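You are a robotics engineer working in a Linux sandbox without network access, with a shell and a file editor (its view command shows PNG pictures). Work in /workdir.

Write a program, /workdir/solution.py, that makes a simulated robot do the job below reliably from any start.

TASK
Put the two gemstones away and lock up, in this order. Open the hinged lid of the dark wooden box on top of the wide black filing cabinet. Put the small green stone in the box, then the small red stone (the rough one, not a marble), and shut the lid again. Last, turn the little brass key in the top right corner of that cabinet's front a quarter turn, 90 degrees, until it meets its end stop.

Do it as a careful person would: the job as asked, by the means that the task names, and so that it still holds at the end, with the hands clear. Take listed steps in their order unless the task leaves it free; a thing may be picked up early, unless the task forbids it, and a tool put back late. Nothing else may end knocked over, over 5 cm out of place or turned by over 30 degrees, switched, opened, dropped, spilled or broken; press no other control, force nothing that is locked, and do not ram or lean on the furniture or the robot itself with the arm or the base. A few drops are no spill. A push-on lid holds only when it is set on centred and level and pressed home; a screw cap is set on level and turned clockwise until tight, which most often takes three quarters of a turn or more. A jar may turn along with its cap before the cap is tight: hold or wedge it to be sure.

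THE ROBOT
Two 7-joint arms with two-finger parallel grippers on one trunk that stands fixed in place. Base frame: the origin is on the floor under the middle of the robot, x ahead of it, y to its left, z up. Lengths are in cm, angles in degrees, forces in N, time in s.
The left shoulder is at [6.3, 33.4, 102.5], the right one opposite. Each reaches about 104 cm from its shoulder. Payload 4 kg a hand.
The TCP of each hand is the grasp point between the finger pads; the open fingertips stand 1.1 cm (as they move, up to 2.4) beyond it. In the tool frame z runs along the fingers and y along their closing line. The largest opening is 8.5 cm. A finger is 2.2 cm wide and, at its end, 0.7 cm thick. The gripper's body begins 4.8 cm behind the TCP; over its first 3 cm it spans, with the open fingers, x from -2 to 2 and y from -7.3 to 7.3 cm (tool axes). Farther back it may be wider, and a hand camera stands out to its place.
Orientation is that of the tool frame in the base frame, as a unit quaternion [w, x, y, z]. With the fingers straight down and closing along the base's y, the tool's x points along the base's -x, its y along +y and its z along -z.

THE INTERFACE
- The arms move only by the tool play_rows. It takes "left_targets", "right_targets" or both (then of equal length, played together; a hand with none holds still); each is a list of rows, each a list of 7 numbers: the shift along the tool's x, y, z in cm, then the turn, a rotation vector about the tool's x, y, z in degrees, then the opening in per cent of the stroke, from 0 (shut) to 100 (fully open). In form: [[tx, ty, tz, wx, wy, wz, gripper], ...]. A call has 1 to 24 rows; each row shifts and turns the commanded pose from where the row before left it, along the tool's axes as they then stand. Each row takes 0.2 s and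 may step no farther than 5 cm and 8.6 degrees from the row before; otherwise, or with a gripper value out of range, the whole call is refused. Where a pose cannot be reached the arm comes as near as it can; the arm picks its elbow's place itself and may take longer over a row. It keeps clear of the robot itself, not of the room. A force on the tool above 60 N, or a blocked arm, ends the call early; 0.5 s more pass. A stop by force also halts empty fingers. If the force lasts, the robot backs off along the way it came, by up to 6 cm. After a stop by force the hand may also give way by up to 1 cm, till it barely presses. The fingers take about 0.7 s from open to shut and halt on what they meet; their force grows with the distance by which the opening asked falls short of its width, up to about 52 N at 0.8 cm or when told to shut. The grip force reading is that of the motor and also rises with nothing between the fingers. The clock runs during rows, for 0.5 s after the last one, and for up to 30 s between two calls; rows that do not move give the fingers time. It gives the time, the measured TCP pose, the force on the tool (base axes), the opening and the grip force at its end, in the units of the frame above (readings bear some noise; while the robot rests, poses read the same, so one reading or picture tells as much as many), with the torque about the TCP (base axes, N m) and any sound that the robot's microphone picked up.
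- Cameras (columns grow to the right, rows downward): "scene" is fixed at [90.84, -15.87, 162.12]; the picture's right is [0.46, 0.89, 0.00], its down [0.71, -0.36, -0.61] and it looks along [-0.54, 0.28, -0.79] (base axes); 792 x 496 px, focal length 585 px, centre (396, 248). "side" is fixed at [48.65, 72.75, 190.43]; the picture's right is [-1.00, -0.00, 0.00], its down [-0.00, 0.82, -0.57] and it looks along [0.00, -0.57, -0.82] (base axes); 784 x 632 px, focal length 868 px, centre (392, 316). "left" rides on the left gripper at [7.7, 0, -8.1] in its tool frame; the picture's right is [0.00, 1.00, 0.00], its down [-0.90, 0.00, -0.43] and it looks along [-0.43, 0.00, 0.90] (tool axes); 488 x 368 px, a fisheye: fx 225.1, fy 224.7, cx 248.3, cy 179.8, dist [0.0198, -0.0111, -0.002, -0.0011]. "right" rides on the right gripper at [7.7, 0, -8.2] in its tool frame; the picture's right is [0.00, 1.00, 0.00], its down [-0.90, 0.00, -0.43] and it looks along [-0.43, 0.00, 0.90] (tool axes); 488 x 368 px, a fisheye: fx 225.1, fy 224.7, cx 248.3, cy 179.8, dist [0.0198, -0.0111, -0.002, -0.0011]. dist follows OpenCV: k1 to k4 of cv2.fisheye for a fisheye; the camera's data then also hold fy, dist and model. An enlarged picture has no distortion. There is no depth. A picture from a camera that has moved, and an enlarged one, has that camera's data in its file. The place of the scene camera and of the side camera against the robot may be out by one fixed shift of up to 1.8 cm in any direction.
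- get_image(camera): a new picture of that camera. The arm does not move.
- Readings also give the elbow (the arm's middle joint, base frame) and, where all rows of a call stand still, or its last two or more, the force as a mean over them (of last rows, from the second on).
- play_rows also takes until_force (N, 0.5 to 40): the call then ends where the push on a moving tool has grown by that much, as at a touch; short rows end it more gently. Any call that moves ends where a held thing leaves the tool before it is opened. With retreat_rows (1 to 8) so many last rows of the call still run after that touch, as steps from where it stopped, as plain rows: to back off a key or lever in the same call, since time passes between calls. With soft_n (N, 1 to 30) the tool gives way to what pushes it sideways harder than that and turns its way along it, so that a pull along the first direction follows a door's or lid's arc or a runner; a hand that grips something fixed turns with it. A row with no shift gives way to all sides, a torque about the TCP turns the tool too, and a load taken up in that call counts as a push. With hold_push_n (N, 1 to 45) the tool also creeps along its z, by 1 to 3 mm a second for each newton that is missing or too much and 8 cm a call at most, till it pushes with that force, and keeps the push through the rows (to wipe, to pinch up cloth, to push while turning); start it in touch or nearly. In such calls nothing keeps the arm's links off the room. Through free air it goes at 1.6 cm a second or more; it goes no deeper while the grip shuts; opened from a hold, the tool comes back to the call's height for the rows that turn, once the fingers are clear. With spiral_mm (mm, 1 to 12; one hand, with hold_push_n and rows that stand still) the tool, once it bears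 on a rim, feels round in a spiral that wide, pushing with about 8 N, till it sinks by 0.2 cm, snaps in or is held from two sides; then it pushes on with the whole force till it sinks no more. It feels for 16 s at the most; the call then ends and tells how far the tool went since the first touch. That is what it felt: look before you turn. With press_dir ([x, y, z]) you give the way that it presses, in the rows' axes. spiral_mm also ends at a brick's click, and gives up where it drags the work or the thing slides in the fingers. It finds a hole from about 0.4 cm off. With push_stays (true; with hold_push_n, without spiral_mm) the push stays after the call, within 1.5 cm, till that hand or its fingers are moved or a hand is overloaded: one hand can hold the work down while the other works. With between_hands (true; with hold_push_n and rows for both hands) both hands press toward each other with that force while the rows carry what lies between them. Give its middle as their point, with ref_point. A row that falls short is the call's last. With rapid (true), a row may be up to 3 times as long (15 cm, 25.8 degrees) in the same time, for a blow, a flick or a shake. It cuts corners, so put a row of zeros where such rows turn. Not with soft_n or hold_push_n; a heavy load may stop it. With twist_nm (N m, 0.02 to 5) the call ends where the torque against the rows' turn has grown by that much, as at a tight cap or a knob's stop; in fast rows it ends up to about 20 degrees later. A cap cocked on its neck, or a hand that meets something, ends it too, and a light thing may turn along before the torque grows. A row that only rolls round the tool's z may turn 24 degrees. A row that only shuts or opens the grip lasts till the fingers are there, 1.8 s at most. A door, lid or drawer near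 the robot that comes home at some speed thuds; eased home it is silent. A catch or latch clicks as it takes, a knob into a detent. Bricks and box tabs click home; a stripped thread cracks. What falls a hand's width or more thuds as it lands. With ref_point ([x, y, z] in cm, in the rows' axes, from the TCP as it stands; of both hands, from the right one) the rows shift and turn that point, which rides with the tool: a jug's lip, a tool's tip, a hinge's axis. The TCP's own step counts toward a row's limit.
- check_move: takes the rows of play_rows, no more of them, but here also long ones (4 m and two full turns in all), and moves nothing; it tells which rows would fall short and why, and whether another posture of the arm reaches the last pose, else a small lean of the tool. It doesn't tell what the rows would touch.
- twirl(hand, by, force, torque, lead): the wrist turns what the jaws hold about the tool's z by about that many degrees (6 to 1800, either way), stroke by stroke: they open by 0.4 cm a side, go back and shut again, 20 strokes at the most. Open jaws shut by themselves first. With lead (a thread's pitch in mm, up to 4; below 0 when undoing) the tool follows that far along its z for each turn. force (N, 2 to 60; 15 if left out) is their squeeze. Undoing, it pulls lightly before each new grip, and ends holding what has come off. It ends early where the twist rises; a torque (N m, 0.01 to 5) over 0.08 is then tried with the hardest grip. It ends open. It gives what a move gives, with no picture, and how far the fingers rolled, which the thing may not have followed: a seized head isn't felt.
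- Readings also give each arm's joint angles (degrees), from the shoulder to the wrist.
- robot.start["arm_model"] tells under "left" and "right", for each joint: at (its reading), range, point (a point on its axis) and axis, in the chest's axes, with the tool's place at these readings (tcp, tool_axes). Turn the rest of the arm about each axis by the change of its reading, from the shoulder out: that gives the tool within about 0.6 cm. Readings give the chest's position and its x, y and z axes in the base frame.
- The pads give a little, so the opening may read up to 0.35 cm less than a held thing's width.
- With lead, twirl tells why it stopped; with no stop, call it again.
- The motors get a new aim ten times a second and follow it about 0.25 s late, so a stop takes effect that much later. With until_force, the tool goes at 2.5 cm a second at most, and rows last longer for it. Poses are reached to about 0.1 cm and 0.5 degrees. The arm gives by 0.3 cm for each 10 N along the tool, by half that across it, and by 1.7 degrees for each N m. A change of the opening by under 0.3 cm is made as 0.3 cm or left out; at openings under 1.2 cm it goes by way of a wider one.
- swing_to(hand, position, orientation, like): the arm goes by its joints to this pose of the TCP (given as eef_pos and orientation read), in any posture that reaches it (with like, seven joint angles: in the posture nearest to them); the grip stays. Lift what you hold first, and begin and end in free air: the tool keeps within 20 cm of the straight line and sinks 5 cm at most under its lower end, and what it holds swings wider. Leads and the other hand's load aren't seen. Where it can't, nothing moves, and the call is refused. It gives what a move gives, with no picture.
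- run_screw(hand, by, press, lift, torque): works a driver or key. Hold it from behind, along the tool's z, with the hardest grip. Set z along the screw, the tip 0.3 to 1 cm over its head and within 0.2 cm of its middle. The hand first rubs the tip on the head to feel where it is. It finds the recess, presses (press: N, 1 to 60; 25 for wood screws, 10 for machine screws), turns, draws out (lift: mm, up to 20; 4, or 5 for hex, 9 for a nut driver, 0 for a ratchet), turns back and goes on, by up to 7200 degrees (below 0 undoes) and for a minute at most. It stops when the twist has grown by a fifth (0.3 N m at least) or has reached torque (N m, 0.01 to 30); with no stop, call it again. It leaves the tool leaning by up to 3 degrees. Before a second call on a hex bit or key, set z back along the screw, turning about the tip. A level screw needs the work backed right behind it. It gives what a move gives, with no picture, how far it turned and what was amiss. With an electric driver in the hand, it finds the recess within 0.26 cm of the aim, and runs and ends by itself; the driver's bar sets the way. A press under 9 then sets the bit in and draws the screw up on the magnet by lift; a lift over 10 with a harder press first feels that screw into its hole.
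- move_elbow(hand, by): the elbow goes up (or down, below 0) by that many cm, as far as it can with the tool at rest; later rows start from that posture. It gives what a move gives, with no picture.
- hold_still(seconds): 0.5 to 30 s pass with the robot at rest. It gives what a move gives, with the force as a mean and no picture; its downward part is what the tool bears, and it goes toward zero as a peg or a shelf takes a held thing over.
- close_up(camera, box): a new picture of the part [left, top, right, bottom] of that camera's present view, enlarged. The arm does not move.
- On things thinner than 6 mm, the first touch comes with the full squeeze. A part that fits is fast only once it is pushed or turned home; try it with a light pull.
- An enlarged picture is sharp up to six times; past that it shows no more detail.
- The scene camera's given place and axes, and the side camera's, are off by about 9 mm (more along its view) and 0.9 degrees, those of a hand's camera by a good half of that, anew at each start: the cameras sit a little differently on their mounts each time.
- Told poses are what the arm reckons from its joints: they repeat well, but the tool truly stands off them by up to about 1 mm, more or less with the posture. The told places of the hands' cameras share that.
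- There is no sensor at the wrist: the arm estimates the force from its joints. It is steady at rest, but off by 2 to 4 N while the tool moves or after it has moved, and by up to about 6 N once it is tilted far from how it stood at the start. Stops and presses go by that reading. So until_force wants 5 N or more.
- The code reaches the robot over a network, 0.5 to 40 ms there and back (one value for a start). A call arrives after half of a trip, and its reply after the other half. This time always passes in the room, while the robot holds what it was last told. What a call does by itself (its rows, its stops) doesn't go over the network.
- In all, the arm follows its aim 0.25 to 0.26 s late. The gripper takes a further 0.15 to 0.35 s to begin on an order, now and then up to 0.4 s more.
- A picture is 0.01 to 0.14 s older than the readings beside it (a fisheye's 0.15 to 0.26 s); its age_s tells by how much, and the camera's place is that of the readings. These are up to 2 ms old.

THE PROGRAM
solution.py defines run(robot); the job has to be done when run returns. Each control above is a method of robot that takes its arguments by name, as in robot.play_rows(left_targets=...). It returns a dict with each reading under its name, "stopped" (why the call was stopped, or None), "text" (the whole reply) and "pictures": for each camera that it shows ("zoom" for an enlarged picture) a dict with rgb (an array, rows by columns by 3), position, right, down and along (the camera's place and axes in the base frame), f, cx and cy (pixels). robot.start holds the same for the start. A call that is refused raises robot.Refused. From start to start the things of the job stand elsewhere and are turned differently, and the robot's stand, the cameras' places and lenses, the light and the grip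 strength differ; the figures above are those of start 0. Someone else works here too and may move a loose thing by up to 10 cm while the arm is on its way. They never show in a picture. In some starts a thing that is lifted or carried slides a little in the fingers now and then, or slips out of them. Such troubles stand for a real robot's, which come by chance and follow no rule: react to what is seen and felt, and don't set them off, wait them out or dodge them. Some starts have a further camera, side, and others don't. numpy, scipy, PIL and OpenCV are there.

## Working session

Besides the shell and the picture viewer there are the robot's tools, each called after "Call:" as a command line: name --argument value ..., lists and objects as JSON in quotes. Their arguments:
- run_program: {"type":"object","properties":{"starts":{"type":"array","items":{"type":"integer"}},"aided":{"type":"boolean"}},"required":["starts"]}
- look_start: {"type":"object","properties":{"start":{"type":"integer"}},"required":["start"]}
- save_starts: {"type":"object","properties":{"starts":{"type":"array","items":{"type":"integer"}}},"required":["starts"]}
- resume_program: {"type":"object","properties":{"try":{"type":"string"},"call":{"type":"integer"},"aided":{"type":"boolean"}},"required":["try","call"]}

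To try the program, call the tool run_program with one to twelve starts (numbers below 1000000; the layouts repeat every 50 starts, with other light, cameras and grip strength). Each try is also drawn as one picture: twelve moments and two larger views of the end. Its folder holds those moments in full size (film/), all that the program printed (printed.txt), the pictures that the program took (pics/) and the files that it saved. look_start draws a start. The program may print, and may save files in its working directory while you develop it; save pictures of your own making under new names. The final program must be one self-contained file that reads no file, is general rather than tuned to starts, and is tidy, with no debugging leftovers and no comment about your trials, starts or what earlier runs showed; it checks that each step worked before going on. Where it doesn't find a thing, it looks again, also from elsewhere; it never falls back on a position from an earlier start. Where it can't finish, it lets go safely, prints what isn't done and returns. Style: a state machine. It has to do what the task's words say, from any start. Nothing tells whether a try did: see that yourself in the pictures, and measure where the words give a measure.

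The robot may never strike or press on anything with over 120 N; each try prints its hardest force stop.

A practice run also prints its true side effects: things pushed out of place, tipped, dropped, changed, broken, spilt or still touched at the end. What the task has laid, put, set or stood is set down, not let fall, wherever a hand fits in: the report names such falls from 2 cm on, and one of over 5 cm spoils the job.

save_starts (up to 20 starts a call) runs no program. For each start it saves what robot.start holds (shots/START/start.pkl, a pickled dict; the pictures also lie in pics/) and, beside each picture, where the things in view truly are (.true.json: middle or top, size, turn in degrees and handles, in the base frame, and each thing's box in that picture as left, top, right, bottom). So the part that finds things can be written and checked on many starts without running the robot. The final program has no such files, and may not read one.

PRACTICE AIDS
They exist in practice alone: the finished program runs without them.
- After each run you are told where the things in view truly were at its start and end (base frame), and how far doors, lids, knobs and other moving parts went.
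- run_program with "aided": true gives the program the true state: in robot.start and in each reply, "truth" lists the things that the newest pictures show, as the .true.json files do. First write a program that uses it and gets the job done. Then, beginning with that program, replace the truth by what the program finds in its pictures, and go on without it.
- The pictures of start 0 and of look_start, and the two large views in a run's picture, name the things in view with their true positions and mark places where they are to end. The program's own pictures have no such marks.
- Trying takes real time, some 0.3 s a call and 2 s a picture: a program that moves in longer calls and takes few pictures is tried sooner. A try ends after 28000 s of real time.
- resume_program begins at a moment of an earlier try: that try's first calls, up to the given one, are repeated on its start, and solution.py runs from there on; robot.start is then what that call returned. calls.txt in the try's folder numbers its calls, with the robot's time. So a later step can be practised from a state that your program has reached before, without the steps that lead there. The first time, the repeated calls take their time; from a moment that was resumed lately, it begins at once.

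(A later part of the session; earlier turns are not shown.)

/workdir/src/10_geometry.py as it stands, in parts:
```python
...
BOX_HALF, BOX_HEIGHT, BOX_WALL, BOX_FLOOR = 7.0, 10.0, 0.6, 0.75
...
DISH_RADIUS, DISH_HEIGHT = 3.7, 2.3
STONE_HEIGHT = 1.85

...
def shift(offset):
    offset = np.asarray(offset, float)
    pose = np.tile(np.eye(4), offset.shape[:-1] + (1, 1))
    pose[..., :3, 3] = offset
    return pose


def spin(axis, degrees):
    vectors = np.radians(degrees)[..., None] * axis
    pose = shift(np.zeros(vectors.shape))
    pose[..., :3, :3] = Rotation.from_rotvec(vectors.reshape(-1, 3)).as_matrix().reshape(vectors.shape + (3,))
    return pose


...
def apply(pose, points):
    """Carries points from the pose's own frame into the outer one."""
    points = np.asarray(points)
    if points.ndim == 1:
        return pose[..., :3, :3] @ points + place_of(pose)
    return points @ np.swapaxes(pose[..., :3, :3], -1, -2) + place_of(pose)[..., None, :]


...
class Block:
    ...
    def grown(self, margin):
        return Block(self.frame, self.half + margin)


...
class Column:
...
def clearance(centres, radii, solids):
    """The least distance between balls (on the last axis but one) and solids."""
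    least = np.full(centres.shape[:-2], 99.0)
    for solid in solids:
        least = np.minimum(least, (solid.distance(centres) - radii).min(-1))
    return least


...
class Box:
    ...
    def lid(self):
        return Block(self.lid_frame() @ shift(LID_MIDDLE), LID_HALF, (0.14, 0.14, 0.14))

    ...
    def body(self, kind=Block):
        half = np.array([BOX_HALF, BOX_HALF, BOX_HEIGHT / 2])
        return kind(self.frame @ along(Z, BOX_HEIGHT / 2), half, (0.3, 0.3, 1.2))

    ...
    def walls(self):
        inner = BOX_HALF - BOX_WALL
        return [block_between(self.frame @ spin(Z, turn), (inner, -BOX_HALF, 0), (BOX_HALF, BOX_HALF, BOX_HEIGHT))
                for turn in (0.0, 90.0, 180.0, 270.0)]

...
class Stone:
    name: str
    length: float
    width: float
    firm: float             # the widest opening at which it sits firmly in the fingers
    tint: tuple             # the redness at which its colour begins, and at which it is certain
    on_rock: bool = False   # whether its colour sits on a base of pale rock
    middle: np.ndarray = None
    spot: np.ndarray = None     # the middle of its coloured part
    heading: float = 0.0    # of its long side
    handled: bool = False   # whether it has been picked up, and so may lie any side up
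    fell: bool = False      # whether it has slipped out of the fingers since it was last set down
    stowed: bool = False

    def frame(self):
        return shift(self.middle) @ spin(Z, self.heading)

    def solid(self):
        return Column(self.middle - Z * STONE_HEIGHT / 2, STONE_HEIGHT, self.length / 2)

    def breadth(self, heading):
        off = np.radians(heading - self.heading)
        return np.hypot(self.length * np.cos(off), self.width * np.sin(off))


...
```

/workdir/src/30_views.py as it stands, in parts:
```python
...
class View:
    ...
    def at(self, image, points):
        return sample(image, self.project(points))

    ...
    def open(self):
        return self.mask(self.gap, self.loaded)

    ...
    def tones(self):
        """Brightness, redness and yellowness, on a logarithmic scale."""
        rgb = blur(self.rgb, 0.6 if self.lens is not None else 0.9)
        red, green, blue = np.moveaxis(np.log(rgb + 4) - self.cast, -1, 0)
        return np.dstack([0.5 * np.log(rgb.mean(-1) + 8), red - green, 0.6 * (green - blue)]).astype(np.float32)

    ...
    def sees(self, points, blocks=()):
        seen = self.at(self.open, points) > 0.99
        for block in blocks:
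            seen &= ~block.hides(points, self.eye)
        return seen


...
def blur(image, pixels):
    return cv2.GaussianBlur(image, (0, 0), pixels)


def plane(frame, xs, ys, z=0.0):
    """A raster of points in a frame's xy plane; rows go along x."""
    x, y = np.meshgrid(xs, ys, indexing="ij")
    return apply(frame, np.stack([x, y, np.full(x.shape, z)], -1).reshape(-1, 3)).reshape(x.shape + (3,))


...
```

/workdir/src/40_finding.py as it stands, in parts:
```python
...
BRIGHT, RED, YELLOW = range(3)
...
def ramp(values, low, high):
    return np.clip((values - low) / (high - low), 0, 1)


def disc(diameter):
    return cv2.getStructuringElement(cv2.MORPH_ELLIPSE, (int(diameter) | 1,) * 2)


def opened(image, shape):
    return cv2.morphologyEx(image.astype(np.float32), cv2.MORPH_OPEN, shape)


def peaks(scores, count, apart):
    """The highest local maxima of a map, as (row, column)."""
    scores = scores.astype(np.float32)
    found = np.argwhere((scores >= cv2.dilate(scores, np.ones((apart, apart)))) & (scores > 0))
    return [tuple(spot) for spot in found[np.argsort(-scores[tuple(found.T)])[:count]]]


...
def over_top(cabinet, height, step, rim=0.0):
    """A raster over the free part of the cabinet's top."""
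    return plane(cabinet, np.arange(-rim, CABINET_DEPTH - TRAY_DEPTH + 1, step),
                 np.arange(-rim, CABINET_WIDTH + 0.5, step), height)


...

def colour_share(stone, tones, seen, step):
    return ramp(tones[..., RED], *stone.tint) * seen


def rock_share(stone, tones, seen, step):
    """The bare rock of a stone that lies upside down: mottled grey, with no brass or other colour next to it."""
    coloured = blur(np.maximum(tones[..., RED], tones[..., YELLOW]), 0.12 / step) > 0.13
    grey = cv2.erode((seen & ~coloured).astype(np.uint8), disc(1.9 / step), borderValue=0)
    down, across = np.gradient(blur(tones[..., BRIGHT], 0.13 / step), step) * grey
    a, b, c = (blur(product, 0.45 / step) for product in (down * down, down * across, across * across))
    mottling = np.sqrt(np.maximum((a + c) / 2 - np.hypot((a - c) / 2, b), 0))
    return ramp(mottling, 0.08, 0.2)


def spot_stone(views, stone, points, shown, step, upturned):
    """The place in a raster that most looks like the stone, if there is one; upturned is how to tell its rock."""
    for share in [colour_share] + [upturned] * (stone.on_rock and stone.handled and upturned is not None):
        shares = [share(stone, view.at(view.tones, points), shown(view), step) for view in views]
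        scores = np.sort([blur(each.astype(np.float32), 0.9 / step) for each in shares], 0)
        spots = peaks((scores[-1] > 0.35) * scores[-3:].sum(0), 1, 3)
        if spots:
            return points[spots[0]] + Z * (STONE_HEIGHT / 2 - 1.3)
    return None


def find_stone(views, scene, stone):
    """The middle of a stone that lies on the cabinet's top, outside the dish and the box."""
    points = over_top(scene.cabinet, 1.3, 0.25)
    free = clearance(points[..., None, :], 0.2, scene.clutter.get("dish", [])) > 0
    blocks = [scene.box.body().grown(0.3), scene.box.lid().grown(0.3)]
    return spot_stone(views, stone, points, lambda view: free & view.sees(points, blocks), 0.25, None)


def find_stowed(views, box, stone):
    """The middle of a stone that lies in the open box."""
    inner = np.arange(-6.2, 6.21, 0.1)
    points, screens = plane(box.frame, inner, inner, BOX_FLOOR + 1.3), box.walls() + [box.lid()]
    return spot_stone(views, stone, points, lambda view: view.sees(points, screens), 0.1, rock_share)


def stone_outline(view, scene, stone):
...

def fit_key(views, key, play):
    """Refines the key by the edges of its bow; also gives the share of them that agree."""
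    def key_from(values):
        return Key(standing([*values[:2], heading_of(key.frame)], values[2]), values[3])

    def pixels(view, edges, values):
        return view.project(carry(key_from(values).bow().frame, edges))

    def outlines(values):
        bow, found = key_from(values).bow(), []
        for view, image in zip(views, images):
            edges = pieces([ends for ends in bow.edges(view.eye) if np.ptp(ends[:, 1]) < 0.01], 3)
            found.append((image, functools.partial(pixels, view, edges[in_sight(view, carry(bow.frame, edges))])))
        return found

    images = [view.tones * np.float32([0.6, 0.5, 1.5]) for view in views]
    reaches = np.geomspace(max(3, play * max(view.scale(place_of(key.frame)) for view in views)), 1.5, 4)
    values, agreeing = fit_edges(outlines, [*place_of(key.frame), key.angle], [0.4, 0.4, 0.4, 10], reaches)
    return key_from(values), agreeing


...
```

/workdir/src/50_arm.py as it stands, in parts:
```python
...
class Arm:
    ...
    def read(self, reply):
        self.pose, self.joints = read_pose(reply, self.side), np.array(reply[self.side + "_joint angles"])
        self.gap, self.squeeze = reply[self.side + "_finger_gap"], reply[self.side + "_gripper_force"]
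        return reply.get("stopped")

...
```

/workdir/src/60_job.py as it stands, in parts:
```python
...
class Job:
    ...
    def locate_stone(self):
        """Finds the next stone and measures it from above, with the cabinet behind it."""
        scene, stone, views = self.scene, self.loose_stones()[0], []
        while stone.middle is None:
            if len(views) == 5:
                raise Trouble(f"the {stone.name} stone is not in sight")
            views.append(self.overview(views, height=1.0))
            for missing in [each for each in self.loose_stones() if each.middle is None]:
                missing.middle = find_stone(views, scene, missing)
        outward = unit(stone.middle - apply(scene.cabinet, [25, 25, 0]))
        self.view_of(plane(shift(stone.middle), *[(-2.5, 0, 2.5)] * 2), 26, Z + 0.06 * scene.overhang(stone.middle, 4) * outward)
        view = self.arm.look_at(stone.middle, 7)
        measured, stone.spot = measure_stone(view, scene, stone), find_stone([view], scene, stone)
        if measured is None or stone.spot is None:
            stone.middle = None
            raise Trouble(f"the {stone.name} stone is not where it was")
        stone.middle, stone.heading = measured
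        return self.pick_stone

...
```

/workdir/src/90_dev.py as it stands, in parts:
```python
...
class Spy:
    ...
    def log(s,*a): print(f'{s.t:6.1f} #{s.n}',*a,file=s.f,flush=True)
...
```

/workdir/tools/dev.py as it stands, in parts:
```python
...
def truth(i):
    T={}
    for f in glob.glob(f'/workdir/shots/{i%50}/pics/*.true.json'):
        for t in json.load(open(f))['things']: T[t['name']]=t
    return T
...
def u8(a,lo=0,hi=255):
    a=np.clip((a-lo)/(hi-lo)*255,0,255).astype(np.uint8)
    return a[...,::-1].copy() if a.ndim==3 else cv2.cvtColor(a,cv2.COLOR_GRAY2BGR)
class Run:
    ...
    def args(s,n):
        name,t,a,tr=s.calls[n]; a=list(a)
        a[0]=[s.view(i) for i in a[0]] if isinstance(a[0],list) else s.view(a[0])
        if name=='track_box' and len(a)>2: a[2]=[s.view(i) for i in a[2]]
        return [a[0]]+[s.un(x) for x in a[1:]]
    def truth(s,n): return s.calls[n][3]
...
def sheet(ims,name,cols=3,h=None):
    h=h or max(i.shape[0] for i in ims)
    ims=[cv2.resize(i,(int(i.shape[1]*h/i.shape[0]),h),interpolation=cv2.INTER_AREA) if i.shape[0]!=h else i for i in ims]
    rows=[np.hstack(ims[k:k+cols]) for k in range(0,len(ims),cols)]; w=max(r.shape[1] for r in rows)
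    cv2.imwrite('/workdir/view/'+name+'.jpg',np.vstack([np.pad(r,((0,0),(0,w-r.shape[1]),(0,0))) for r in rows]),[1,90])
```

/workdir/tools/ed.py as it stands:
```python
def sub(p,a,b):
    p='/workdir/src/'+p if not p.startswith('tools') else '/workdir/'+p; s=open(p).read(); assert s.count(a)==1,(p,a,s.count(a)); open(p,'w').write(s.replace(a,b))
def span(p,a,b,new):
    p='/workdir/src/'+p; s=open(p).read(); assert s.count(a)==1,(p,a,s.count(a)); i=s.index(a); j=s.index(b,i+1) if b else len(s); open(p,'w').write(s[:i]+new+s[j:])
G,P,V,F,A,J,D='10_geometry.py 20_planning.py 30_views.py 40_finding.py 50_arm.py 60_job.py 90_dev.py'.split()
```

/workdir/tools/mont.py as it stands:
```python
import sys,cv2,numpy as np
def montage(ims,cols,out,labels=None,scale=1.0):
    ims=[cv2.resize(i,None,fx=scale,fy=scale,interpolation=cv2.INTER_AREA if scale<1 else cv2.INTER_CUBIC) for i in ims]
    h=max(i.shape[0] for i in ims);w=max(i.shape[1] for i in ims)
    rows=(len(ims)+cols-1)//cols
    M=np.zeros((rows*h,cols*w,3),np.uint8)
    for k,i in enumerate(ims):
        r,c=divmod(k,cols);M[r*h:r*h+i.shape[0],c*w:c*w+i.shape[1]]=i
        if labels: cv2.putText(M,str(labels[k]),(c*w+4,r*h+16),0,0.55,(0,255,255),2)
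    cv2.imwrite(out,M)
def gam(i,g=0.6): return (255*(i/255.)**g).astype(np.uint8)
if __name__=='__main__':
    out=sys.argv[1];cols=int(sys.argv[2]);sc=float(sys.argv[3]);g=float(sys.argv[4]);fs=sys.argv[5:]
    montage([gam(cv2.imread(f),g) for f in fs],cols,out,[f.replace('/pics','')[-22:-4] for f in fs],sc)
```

View /workdir/view/flip.jpg

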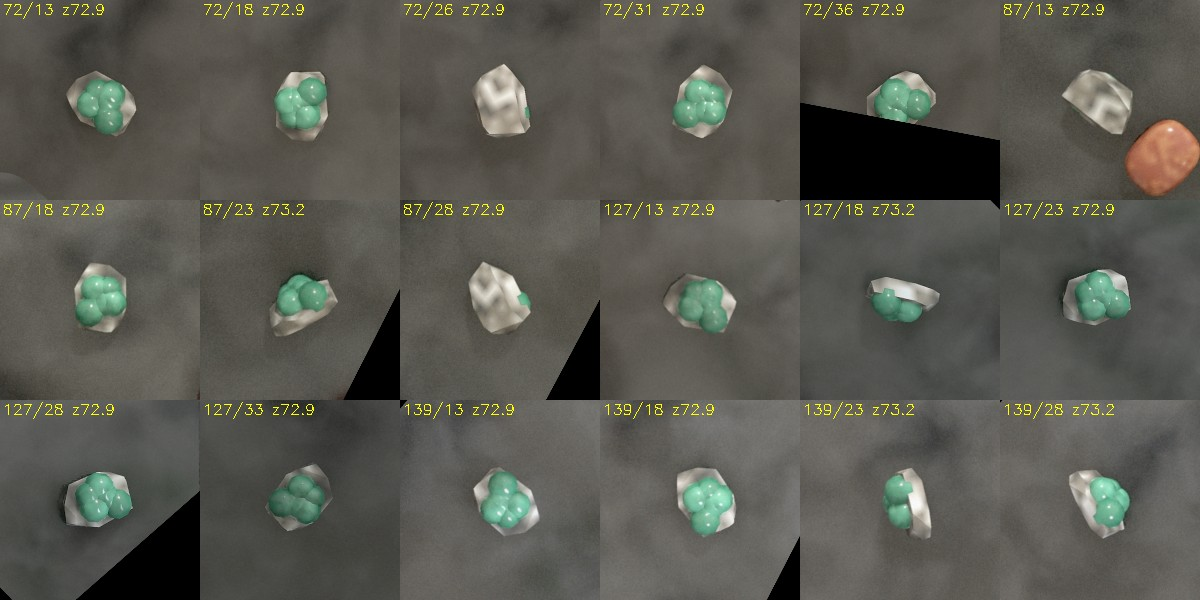

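```bash
cd /workdir; awk '$1>160 && $1<204' runs/018_start72/log.txt | sed -e 's/  */ /g' | cut -c1-190 | head -40; grep -h -A3 -E "rows . 1 g(3[0-9]|4[0-9]) " runs/01[5-8]_*/log.txt | grep -B1 -A1 -E "rows . 1 g0 " | grep -E " g0 " | awk '{print $(NF-1)}' | tr '\n' ' '
```

```text
 160.7 #98 find_stone [17] [71.27 12.7 72.92] green true [71.0, 12.5, 72.9] 168.0 0.1s 
 160.7 #98 TRUTH {'name': 'malachite stone', 'centre': [71.0, 12.5, 72.9], 'size': [3.5, 2.7, 1.9], 'yaw': 168.0, 'tilt': 0, 'foot_top_z': [72.0, 73.9]}
 160.7 #98 LOCATE_STONE
 160.7 #98 plan_look r Plan c2.4 gap0.0 225 q[ 42. 53. 8. 61. -11. 40. 9.] 0.1s 
 160.7 #98 plan_transit r 1 0.0s 
 163.3 #99 .swing r [65. 14. 87.] dq 2 
 164.3 #101 measure_stone [18] ([71.3 12.46 72.92], 0.00) green true [71.0, 12.5, 72.9] 168.0 0.0s 
 164.3 #101 find_stone [19] [71.27 12.7 72.92] green true [71.0, 12.5, 72.9] 168.0 0.0s 
 164.3 #101 PICK_STONE
 164.3 #101 plan_pick r Plan c0.8 gap5.0 ((0.0), (20)) q[ 47. 65. 18. 40. -4. 60. -40.] green 0.2s 
 164.3 #101 plan_stow r None green 3.3s 
 164.3 #101 plan_pick l Plan c0.6 gap5.0 ((0.0), (10)) q[ 21. 53. 3. 63. 1. 55. -19.] green 0.3s 
 164.3 #101 plan_stow l None green 3.5s 
 164.3 #101 plan_transit r 1 0.0s 
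 174.8 #102 .swing r [68. 12. 83.] dq 0 
 176.1 #103 .rows r 1 g59 F [0.1, 1.0, -1.0] T [-0.19, -0.15, 0.06] gap 5.03 0.1 
 177.1 #105 find_stone [20] [71.02 12.71 72.92] green true [71.0, 12.5, 72.9] 168.0 0.0s 
 178.5 #106 .rows r 4 g59 F [-0.7, 0.4, 0.8] T [-0.27, -0.28, 0.1] gap 5.03 0.0 
 180.6 #107 .rows r 8 g59 F [0.1, 0.1, 0.3] T [-0.05, -0.08, 0.0] gap 5.03 0.1 
 181.6 #109 find_stone [21] [71.02 12.46 72.92] green true [71.0, 12.5, 72.9] 168.0 0.0s 
 182.9 #110 .rows r 1 g33 F [0.1, 0.0, 0.7] T [-0.02, -0.12, 0.0] gap 2.84 0.2 
 184.2 #111 .rows r 1 g0 F [0.3, 0.0, 0.4] T [-0.04, -0.13, -0.04] gap 2.57 58.6 
 186.3 #112 .rows r 6 g0 F [0.6, 2.7, -0.8] T [-0.41, -0.19, -0.1] gap 0.0 41.4 stopped in row 6 (right hand): the held thing left the tool; the commanded pose is now the measured one
 186.3 #112 TROUBLE the stone is not in the fingers
 186.3 #112 RECOVER
 187.3 #113 INSPECT
 187.3 #113 plan_look r Plan c2.0 gap0.0 2 q[ 38. 41. 16. 56. 1. 70. -40.] 0.1s 
 187.3 #113 plan_transit r 1 0.0s 
 189.5 #114 .swing r [ 66. -5. 102.] dq 0 
 191.2 #115 .rows r 1 g100 F [-0.3, -0.2, -0.1] T [0.01, -0.09, 0.13] gap 8.52 0.0 
 192.2 #118 track_box [22] Box true[68.1 -6.6 32. 0. ] err[ 0.2 -0. -0.2 0. ] tab[ 0.19 -0.18 0. ] 0.6s score [1.]
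 192.2 #118 LOCATE_STONE
 192.2 #118 plan_look r Plan c4.5 gap0.0 0 q[ 38. 28. 15. 66. -1. 61. -13.] 0.6s 
 192.2 #118 plan_transit r 1 0.0s 
 195.4 #119 .swing r [ 64. -4. 110.] dq 1 
 196.4 #121 find_stone [23] None green true [66.4, 11.2, 72.9] 26.0 0.0s 
 196.4 #121 plan_look r Plan c7.6 gap0.0 0 q[ 35. 44. -2. 56. -10. 51. 22.] 0.3s 
 196.4 #121 plan_transit r 1 0.0s 
 199.2 #122 .swing r [ 65. 14. 100.] dq 1 
 200.2 #124 find_stone [24] None green true [66.4, 11.2, 72.9] 26.0 0.0s 
2.6 2.6 2.99 2.99 2.59 2.59 3.12 3.12 2.67 2.67 3.13 3.13 2.76 2.76 3.0 3.0 2.6 2.6 3.13 3.13 2.56 2.56 3.12 3.12 2.56 2.52 3.12 3.12 2.64 2.64 3.67 3.67 2.6 2.6 3.12 3.12 2.53 2.53 3.14 3.14 2.56 2.59 3.01 3.01 2.55 2.55 3.75 3.75 2.6 2.6 2.99 2.99 2.56 2.56 3.12 3.12 2.56 2.56 3.04 3.04 2.55 2.55 3.12 3.12 2.55 2.55 3.12 3.12 2.65 2.65 3.89 3.89 2.75 2.75 3.36 3.36 2.55 2.55 3.52 3.52 2.56 2.56 3.02 3.02 2.55 2.55 3.13 3.13 2.71 2.71 3.13 3.13 2.55 2.51 3.12 3.12 2.6 2.6 2.68 2.68 2.16 2.16 2.76 2.76 2.67 2.67 2.55 2.55 2.55 2.55 1.85 1.85 2.57 2.57 2.52 2.52 2.57 measured 2.72 2.72 2.57 2.57 2.59 2.59 2.56 2.56 2.56 2.56 1.89 1.89 
```

```bash
cd /workdir; cat > tools/evalpale.py <<'EOF'
exec(open('/workdir/tools/dev.py').read())
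def pale_share(stone, tones, seen, step):
    beside = opened(np.where(seen, tones[..., BRIGHT], 9), disc(4.0 / step))
    pale = ramp(tones[..., BRIGHT] - beside, 0.06, 0.22) * seen * (tones[..., RED] < 0.18)
    return opened(pale, disc(1.0 / step))
def one(d):
    R=Run(d); out=[]; done=set()
    for n,c in enumerate(R.calls):
        if c[0]!='find_stone' or tuple(c[2][0]) in done or 'malachite stone' not in c[3]: continue
        done.add(tuple(c[2][0]))
        try: vs,sc,st=R.args(n)
        except Exception: continue
        if vs[0].lens is not None and len(vs)<2: continue
        t=R.truth(n)['malachite stone']; tr=np.array(t['centre'])
        pts=over_top(sc.cabinet,1.3,.25)
        free=clearance(pts[...,None,:],0.2,sc.clutter.get('dish',[]))>0
        blocks=[sc.box.body().grown(.3),sc.box.lid().grown(.3)]+sc.clutter['goblet']
        S=np.sort([blur(pale_share(st,v.at(v.tones,pts),free&v.sees(pts,blocks),.25).astype(np.float32),.9/.25) for v in vs],0)
        s=S[-min(2,len(vs))]; far=np.linalg.norm((pts-tr)[...,:2],axis=-1)>4
        k=np.unravel_index((s*far).argmax(),s.shape)
        out.append((d,n,len(vs),t.get('tilt',0),float(s[~far].max()) if (~far).any() else 0,float((s*far).max()),(k[0]/4,k[1]/4)))
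    return out
if __name__=='__main__':
    import multiprocessing as mp
    ds=[d for d in sorted(os.listdir('/workdir/runs')) if d[:3] in('012','013','014','015','016','017','018')]
    A=sum(mp.Pool(2).map(one,ds),[])
    print('upturned',[(a[0][4:],a[1],a[2],round(a[4],2)) for a in A if a[3]>120 and a[0][:3]=='018'])
    for name,B in (('multi',[a for a in A if a[2]>1]),('zoom',[a for a in A if a[2]==1])):
        print(name,len(B),np.percentile([a[5] for a in B],[50,90,97]))
        for a in sorted(B,key=lambda a:-a[5])[:10]: print('  ',a[0],a[1],a[2],round(a[5],2),[float(x) for x in a[6]])
EOF
export OMP_NUM_THREADS=1 OPENBLAS_NUM_THREADS=1; time python3 tools/evalpale.py
```

```text
upturned [('start72', 24, 2, 0.75), ('start72', 25, 3, 0.75), ('start72', 27, 1, 0.74), ('start72', 28, 1, 0.72), ('start72', 29, 1, 0.72), ('start87', 12, 3, 0.82), ('start87', 14, 1, 0.73), ('start87', 15, 1, 0.73), ('start87', 16, 1, 0.63), ('start87', 27, 3, 0.79), ('start87', 29, 1, 0.74)]
multi 132 [0.86 0.93 0.94]
   013_start52 55 4 0.95 [51.25, 47.75]
   013_start52 56 5 0.95 [51.25, 47.75]
   013_start52 53 2 0.95 [51.25, 47.75]
   013_start52 54 3 0.95 [51.25, 47.75]
   018_start72 30 3 0.94 [51.25, 47.75]
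   013_start76 13 2 0.94 [51.25, 47.75]
   015_start6 38 3 0.93 [51.25, 47.75]
   015_start6 39 4 0.93 [51.25, 47.75]
   015_start6 40 5 0.93 [51.25, 47.75]
   013_start52 45 2 0.93 [51.25, 47.75]
zoom 451 [0.25 0.79 0.89]
   018_start127 30 1 0.96 [17.0, 47.75]
   016_start21 22 1 0.96 [26.5, 43.5]
   014_start4 38 1 0.95 [16.0, 29.5]
   014_start1 39 1 0.94 [24.25, 17.75]
   016_start30 16 1 0.94 [4.5, 6.25]
   015_start53 18 1 0.93 [12.5, 38.25]
   012_start28 22 1 0.93 [30.25, 47.75]
   014_start7 16 1 0.93 [14.0, 6.0]
   015_start8 23 1 0.91 [15.75, 29.5]
   018_start72 34 1 0.91 [0.0, 31.75]
real	0m22.070s
user	0m38.484s
sys	0m1.416s
```

```bash
cd /workdir; python3 - <<'EOF'
exec(open('/workdir/tools/ed.py').read())
sub('tools/evalpale.py',"""    pale = ramp(tones[..., BRIGHT] - beside, 0.06, 0.22) * seen * (tones[..., RED] < 0.18)
    return opened(pale, disc(1.0 / step))""","""    inland = cv2.erode(seen.astype(np.uint8), disc(1.5 / step), borderValue=0)
    pale = ramp(tones[..., BRIGHT] - beside, 0.06, 0.22) * inland * (tones[..., RED] < 0.18)
    return opened(pale, disc(1.4 / step))""")
sub('tools/evalpale.py',"for a in sorted(B,key=lambda a:-a[5])[:10]: print('  ',a[0],a[1],a[2],round(a[5],2),[float(x) for x in a[6]])","""for a in sorted(B,key=lambda a:-a[5])[:12]:
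            print('  ',a[0],a[1],a[2],round(a[5],2),[float(x) for x in a[6]])
            vs,sc,st=Run(a[0]).args(a[1]); pts=over_top(sc.cabinet,1.3,.25); im=u8(255*(vs[-1].at(vs[-1].rgb,pts).clip(0,255)/255)**.6)
            cv2.circle(im,(int(a[6][1]*4),int(a[6][0]*4)),12,(0,255,255)); ims.append(im)
    sheet(ims,'pale',6)""")
sub('tools/evalpale.py',"    print('upturned'","    ims=[]; print('upturned'")
EOF
export OMP_NUM_THREADS=1 OPENBLAS_NUM_THREADS=1; time python3 tools/evalpale.py
```

```text
upturned [('start72', 24, 2, 0.75), ('start72', 25, 3, 0.75), ('start72', 27, 1, 0.74), ('start72', 28, 1, 0.72), ('start72', 29, 1, 0.71), ('start87', 12, 3, 0.82), ('start87', 14, 1, 0.73), ('start87', 15, 1, 0.73), ('start87', 16, 1, 0.63), ('start87', 27, 3, 0.79), ('start87', 29, 1, 0.74)]
multi 132 [0.15 0.33 0.58]
   015_start6 55 4 0.88 [34.5, 45.25]
   015_start6 56 5 0.88 [34.5, 45.25]
   013_start52 47 4 0.59 [24.75, 45.0]
   013_start52 48 5 0.59 [24.75, 45.0]
   015_start6 38 3 0.58 [31.5, 44.75]
   015_start6 39 4 0.58 [31.5, 44.75]
   015_start6 40 5 0.58 [31.5, 44.75]
   018_start127 22 3 0.45 [29.5, 44.75]
   015_start6 30 3 0.42 [34.0, 44.75]
   015_start6 31 4 0.42 [34.0, 44.75]
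   015_start6 32 5 0.42 [34.0, 44.75]
   015_start6 48 5 0.38 [16.0, 45.5]
zoom 451 [0.16 0.66 0.84]
   016_start21 22 1 0.95 [26.5, 43.5]
   016_start30 16 1 0.93 [4.5, 6.25]
   014_start1 39 1 0.93 [28.5, 17.75]
   015_start53 18 1 0.93 [12.25, 38.0]
   012_start28 22 1 0.92 [32.5, 43.0]
   014_start4 38 1 0.91 [16.0, 29.0]
   014_start6 37 1 0.9 [6.0, 3.25]
   015_start8 23 1 0.88 [15.75, 29.0]
   014_start53 32 1 0.87 [3.75, 12.5]
   014_start7 16 1 0.87 [14.25, 6.25]
   017_start31 16 1 0.86 [13.25, 28.0]
   016_start20 16 1 0.85 [4.25, 35.75]
real	0m21.878s
user	0m38.140s
sys	0m1.155s
```

View /workdir/view/pale.jpg

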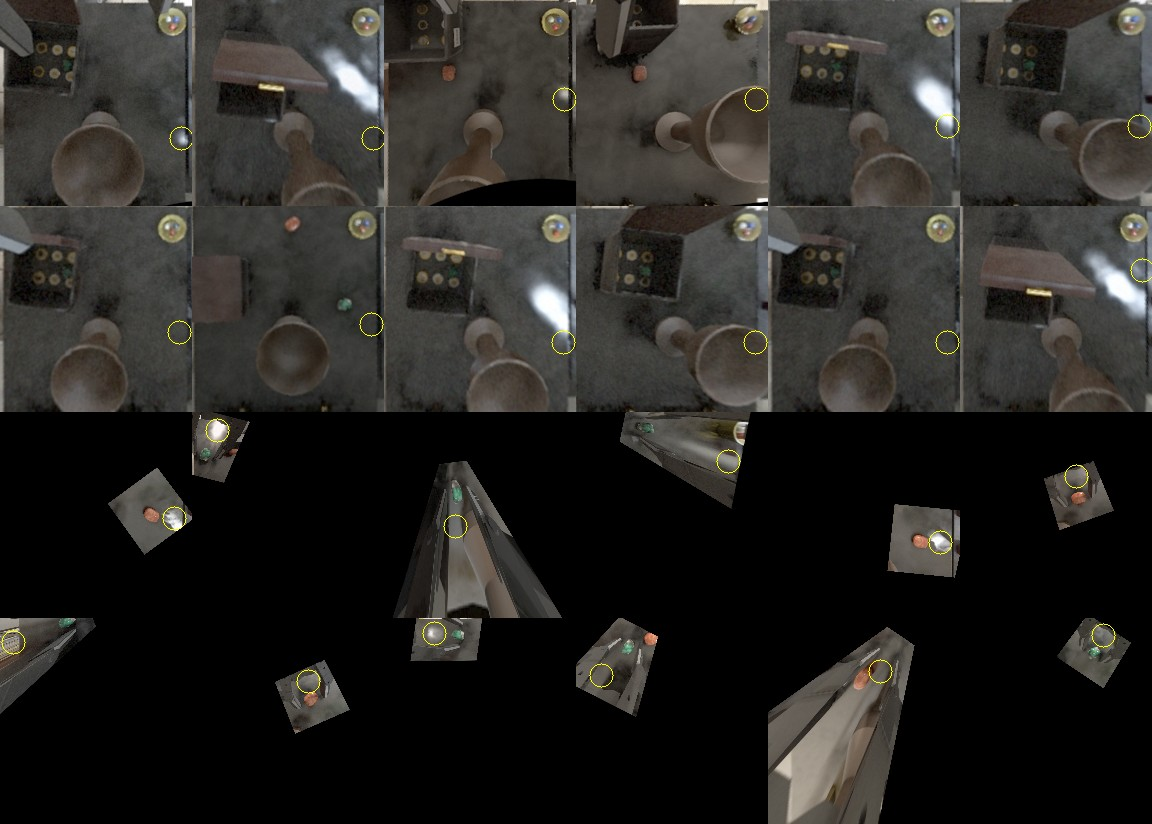

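```bash
cd /workdir; cp -r src /tmp/src_before; cat tools/evalstone.py; python3 - <<'EOF'
exec(open('/workdir/tools/ed.py').read())
span(F,'def colour_share','def fit_key','''def colour_share(stone, tones, seen, step):
    return ramp(tones[..., RED], *stone.tint) * seen


def pale_share(stone, tones, seen, step):
    """The bare rock of a stone against the dark top: a small, pale patch that is not red."""
    beside = opened(np.where(seen, tones[..., BRIGHT], 9), disc(3.5 / step))
    return ramp(tones[..., BRIGHT] - beside, 0.05, 0.21) * seen * (tones[..., RED] < 0.18) * stone.on_rock


def mottled_share(stone, tones, seen, step):
    """The bare rock of a stone among the coins: mottled grey, with no brass or other colour next to it."""
    coloured = blur(np.maximum(tones[..., RED], tones[..., YELLOW]), 0.12 / step) > 0.13
    grey = cv2.erode((seen & ~coloured).astype(np.uint8), disc(1.9 / step), borderValue=0)
    down, across = np.gradient(blur(tones[..., BRIGHT], 0.13 / step), step) * grey
    a, b, c = (blur(product, 0.45 / step) for product in (down * down, down * across, across * across))
    mottling = np.sqrt(np.maximum((a + c) / 2 - np.hypot((a - c) / 2, b), 0))
    return ramp(mottling, 0.08, 0.2)


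def best_spot(points, scores):
    """The middle of a stone whose upper part lies at the raster's best score above 0, if there is one."""
    spots = peaks(scores, 1, 3)
    return points[spots[0]] + Z * (STONE_HEIGHT / 2 - STONE_SHOULDER) if spots else None


def spot_stone(views, stone, points, blocks, free, step, share):
    """The place in a raster that most looks like the stone, if it clearly does in some view."""
    shares = [share(stone, view.at(view.tones, points), free & view.sees(points, blocks), step) for view in views]
    scores = np.sort([blur(each.astype(np.float32), 0.9 / step) for each in shares], 0)
    return best_spot(points, (scores[-1] > 0.35) * scores[-3:].sum(0))


def spot_rock(views, stone, points, blocks, free, step):
    """A stone that lies upside down. The glint of a lamp is pale too, but only from some places; so a single
    view counts only where the stone is expected."""
    expected = stone.middle is not None
    shares, seeing = 0, 0
    for view in views:
        seen = free & view.sees(points, blocks)
        inland = cv2.erode(seen.astype(np.uint8), disc(1.0 / step), borderValue=0)
        shares += opened(pale_share(stone, view.at(view.tones, points), seen, step) * inland, disc(1.4 / step))
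        seeing += inland
    near = np.linalg.norm(points - stone.middle, axis=-1) < 2.5 if expected else True
    return best_spot(points, near * blur(shares / np.maximum(seeing, np.float32(2 - expected)), 0.9 / step) - 0.47)


def find_stone(views, scene, stone):
    """The middle of a stone that lies on the cabinet's top, outside the dish and the box."""
    points = over_top(scene.cabinet, STONE_SHOULDER, 0.25)
    free = clearance(points[..., None, :], 0.2, scene.clutter.get("dish", [])) > 0
    blocks = [scene.box.body().grown(0.3), scene.box.lid().grown(0.3)]
    found = spot_stone(views, stone, points, blocks, free, 0.25, colour_share)
    if found is None and stone.may_hide_colour():
        return spot_rock(views, stone, points, blocks + scene.clutter.get("goblet", []), free, 0.25)
    return found


def find_stowed(views, box, stone):
    """The middle of a stone that lies in the open box."""
    inner = np.arange(-6.2, 6.21, 0.1)
    points, blocks = plane(box.frame, inner, inner, BOX_FLOOR + STONE_SHOULDER), box.walls() + [box.lid()]
    found = spot_stone(views, stone, points, blocks, True, 0.1, colour_share)
    if found is None and stone.may_hide_colour():
        return spot_stone(views, stone, points, blocks, True, 0.1, mottled_share)
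    return found


def stone_outline(view, scene, stone):
    """The outline of the colour and the pale rock round a stone's spot, if it is of about the stone's size."""
    step = 0.06
    points = plane(shift(stone.spot), *[np.arange(-6, 6, step)] * 2, -0.2)
    tones, seen = view.at(view.tones, points), view.sees(points, [scene.box.body(), scene.box.lid()])
    seen &= clearance(points[..., None, :], -0.5, scene.clutter.get("dish", [])) > 0
    coloured = blur(colour_share(stone, tones, seen, step).astype(np.float32), 2.0) > 0.35
    near = np.linalg.norm(points - stone.spot, axis=-1) < 0.68 * stone.length
    mask = opened(near & (coloured | (pale_share(stone, tones, seen, step) > 0.5)), disc(0.4 / step))
    outlines = cv2.findContours(mask.astype(np.uint8), cv2.RETR_EXTERNAL, cv2.CHAIN_APPROX_NONE)[0]
    outline = max(outlines, key=cv2.contourArea, default=None)
    if outline is None or not 0.25 < cv2.contourArea(outline) * step ** 2 / (stone.length * stone.width) < 1.4:
        return None
    columns, rows = cv2.convexHull(outline)[:, 0].T
    return points[rows, columns] + 0.2 * Z


def measure_stone(view, scene, stone):
    """A stone's middle and the heading of its long side from close by, or None."""
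    outline = stone_outline(view, scene, stone)
    if outline is None:
        return None
    headings = np.arange(0, 180, 2.0)
    frames = spin(Z, headings)
    local = outline @ frames[:, :3, :3]
    best = np.ptp(local[..., 1], axis=1).argmin()
    return apply(frames[best], (local[best].min(0) + local[best].max(0)) / 2), headings[best]


''')
sub(G,"STONE_HEIGHT = 1.85","STONE_HEIGHT, STONE_SHOULDER = 1.85, 1.3")
sub(G,'''    handled: bool = False   # whether it has been picked up, and so may lie any side up
''','''    handled: bool = False   # whether it has been picked up
''')
sub(G,'''    def solid(self):
        return Column(self.middle''','''    def may_hide_colour(self):
        """Whether it may lie upside down, with only its rock in sight."""
        return self.on_rock and self.handled

    def solid(self):
        return Column(self.middle''')
sub(J,'''        measured, stone.spot = measure_stone(view, scene, stone), find_stone([view], scene, stone)
        if measured is None or stone.spot is None:
''','''        stone.spot = find_stone([view], scene, stone)
        measured = None if stone.spot is None else measure_stone(view, scene, stone)
        if measured is None:
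''')
EOF
cat > tools/evalstone2.py <<'EOF'
exec(open('/workdir/tools/dev.py').read())
import re
NAME={'green':'malachite stone','red':'jasper stone'}
def one(d):
    R=Run(d); out=[]; log=open(f'/workdir/runs/{d}/log.txt').read()
    for n,c in enumerate(R.calls):
        if c[0] not in('measure_stone','find_stone'): continue
        v,sc,st=R.args(n); t=c[3].get(NAME[st.name])
        if not t: continue
        tr=np.array(t['centre'])
        if c[0]=='find_stone':
            if st.name=='green' and st.handled:
                f=find_stone(v,sc,st); e=None if f is None else np.linalg.norm((f-tr)[:2]).round(1)
                if e is None or e>1 or t.get('tilt',0)>120: print('find',d,n,len(v),'fish' if v[0].lens else 'zoom','tilt',t.get('tilt'),e,tr)
            continue
        old=re.search(rf'measure_stone +\[{n}\] \(\[([^\]]*)\], ([\d.]+)',log)
        st.spot=find_stone([v],sc,st); m=None if st.spot is None else measure_stone(v,sc,st)
        e=lambda p,h:(np.linalg.norm((p-tr)[:2]),abs((h-t['yaw']+90)%180-90))
        a=e(np.array(old.group(1).split(),float),float(old.group(2))) if old else (np.nan,)*2
        b=e(*m) if m else (np.nan,)*2
        out.append((*a,*b,st.name=='red'))
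        if not abs(a[0]-b[0])<.15 or abs(a[1]-b[1])>10: print('meas',d,n,st.name,'tilt',t.get('tilt'),np.array(a),np.array(b))
    return out
import multiprocessing as mp
ds=[d for d in sorted(os.listdir('/workdir/runs')) if d[:3] in sys.argv[1:]]
A=np.array(sum(mp.Pool(2).map(one,ds),[]))
for k in (0,1): print(k,(A[:,4]==k).sum(),np.nanmean(A[A[:,4]==k],0),np.nanmax(A[A[:,4]==k],0))
EOF
export OMP_NUM_THREADS=1 OPENBLAS_NUM_THREADS=1; time python3 tools/evalstone2.py 012 013 014 015 016 017 018
```

```text
exec(open('/workdir/tools/dev.py').read())
ims=[]
for d in sys.argv[2:]:
    R=Run(d); k=0
    for n,c in enumerate(R.calls):
        if c[0]!='measure_stone': continue
        v,sc,st=R.args(n)
        if st.name!=sys.argv[1]: continue
        k+=1
        if k>2: break
        st.on_rock=st.name=='green'; st.width=2.7 if st.on_rock else 3.1
        t=R.truth(n)[{'green':'malachite stone','red':'jasper stone'}[st.name]]
        o=stone_outline(v,sc,st); m=measure_stone(v,sc,st)
        if m is None: print(d,n,None); continue
        P=plane(shift(st.middle),*[np.arange(-3.5,3.5,.03)]*2,-.2)
        im=u8(255*(np.clip(v.at(v.rgb,P),0,255)/255)**.6)
        px=lambda p:((np.array(p)-P[0,0])[...,1::-1]/.03).astype(np.int32)
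        cv2.polylines(im,[px(o)],True,(0,255,255),1)
        for h,mid,c in((m[1],m[0],(0,0,255)),(t['yaw'],t['centre'],(255,255,0))):
            u=apply(spin(Z,h),X*1.5); cv2.line(im,tuple(px(mid-u).tolist()),tuple(px(mid+u).tolist()),c,1)
        ims.append(im)
        w=np.ptp((o@spin(Z,m[1])[:3,:3])[:,:2],axis=0)
        print(d,n,(m[0]-t['centre'])[:2],round((m[1]-t['yaw']+90)%180-90),w,t['size'],f'slant {np.degrees(np.arccos(unit(v.eye-m[0])[2])):.0f}')
sheet(ims,'a',6)
meas 014_start53 15 green tilt 0 [ 0.05 24.  ] [ 0.2 48. ]
meas 014_start53 22 green tilt 0 [ 0.12 12.  ] [ 0.09 44.  ]
meas 014_start6 13 green tilt 0 [ 0.26 22.  ] [ 0.45 26.  ]
meas 014_start6 20 green tilt 0 [ 0.35 15.  ] [ 0.52 29.  ]
meas 014_start6 27 green tilt 0 [ 0.25 46.  ] [nan nan]
meas 014_start6 41 green tilt 0 [ 0.18 51.  ] [nan nan]
meas 015_start53 15 green tilt 0 [ 0.04 12.  ] [ 0.08 38.  ]
meas 015_start6 13 green tilt 0 [ 0.21 36.  ] [nan nan]
meas 017_start56 13 green tilt 0 [ 0.16 30.  ] [ 0.46 28.  ]
find 018_start127 26 1 zoom tilt 0 None [76.4 28.2 72.9]multiprocessing.pool.RemoteTraceback: 
"""
Traceback (most recent call last):
  File "/workdir/tools/evalstone2.py", line 14, in one
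    if e is None or e>1 or t.get('tilt',0)>120: print('find',d,n,len(v),'fish' if v[0].lens else 'zoom','tilt',t.get('tilt'),e,tr)
                                                                                  ^^^^^^^^^
ValueError: The truth value of an array with more than one element is ambiguous. Use a.any() or a.all()
"""

The above exception was the direct cause of the following exception:

Traceback (most recent call last):
  File "/workdir/tools/evalstone2.py", line 26, in <module>
    A=np.array(sum(mp.Pool(2).map(one,ds),[]))
                   ~~~~~~~~~~~~~~^^^^^^^^
ValueError: The truth value of an array with more than one element is ambiguous. Use a.any() or a.all()

real	0m7.268s
user	0m11.915s
sys	0m0.754s
```

```bash
cd /workdir; sed -i "s/'fish' if v\[0\].lens else 'zoom'/'zoom' if v[0].lens is None else 'fish'/" tools/evalstone2.py; cat > /tmp/a.py <<'EOF'
exec(open('/workdir/tools/dev.py').read())
ims=[]
for d,n in (('014_start53',15),('014_start53',22),('014_start6',13),('014_start6',27),('015_start6',13),('017_start56',13),('018_start87',13),('018_start72',26)):
    R=Run(d); v,sc,st=R.args(n); st.spot=find_stone([v],sc,st); t=R.truth(n)['malachite stone']
    step=.06; P=plane(shift(st.spot),*[np.arange(-6,6,step)]*2,-.2)
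    im=u8(255*(np.clip(v.at(v.rgb,P),0,255)/255)**.6); o=stone_outline(v,sc,st)
    px=lambda p:((np.array(p)-P[0,0])[...,1::-1]/step).astype(np.int32)
    if o is not None: cv2.polylines(im,[px(o)],True,(0,255,255),1)
    u=apply(spin(Z,t['yaw']),X*1.5); cv2.line(im,tuple(px(t['centre']-u).tolist()),tuple(px(t['centre']+u).tolist()),(255,0,0),1)
    ims+=[im,u8(pale_share(st,v.at(v.tones,P),v.sees(P,[sc.box.body(),sc.box.lid()]),step),0,1)]
sheet(ims,'outl',4,300)
EOF
python3 /tmp/a.py
```

```text
(no output)
```

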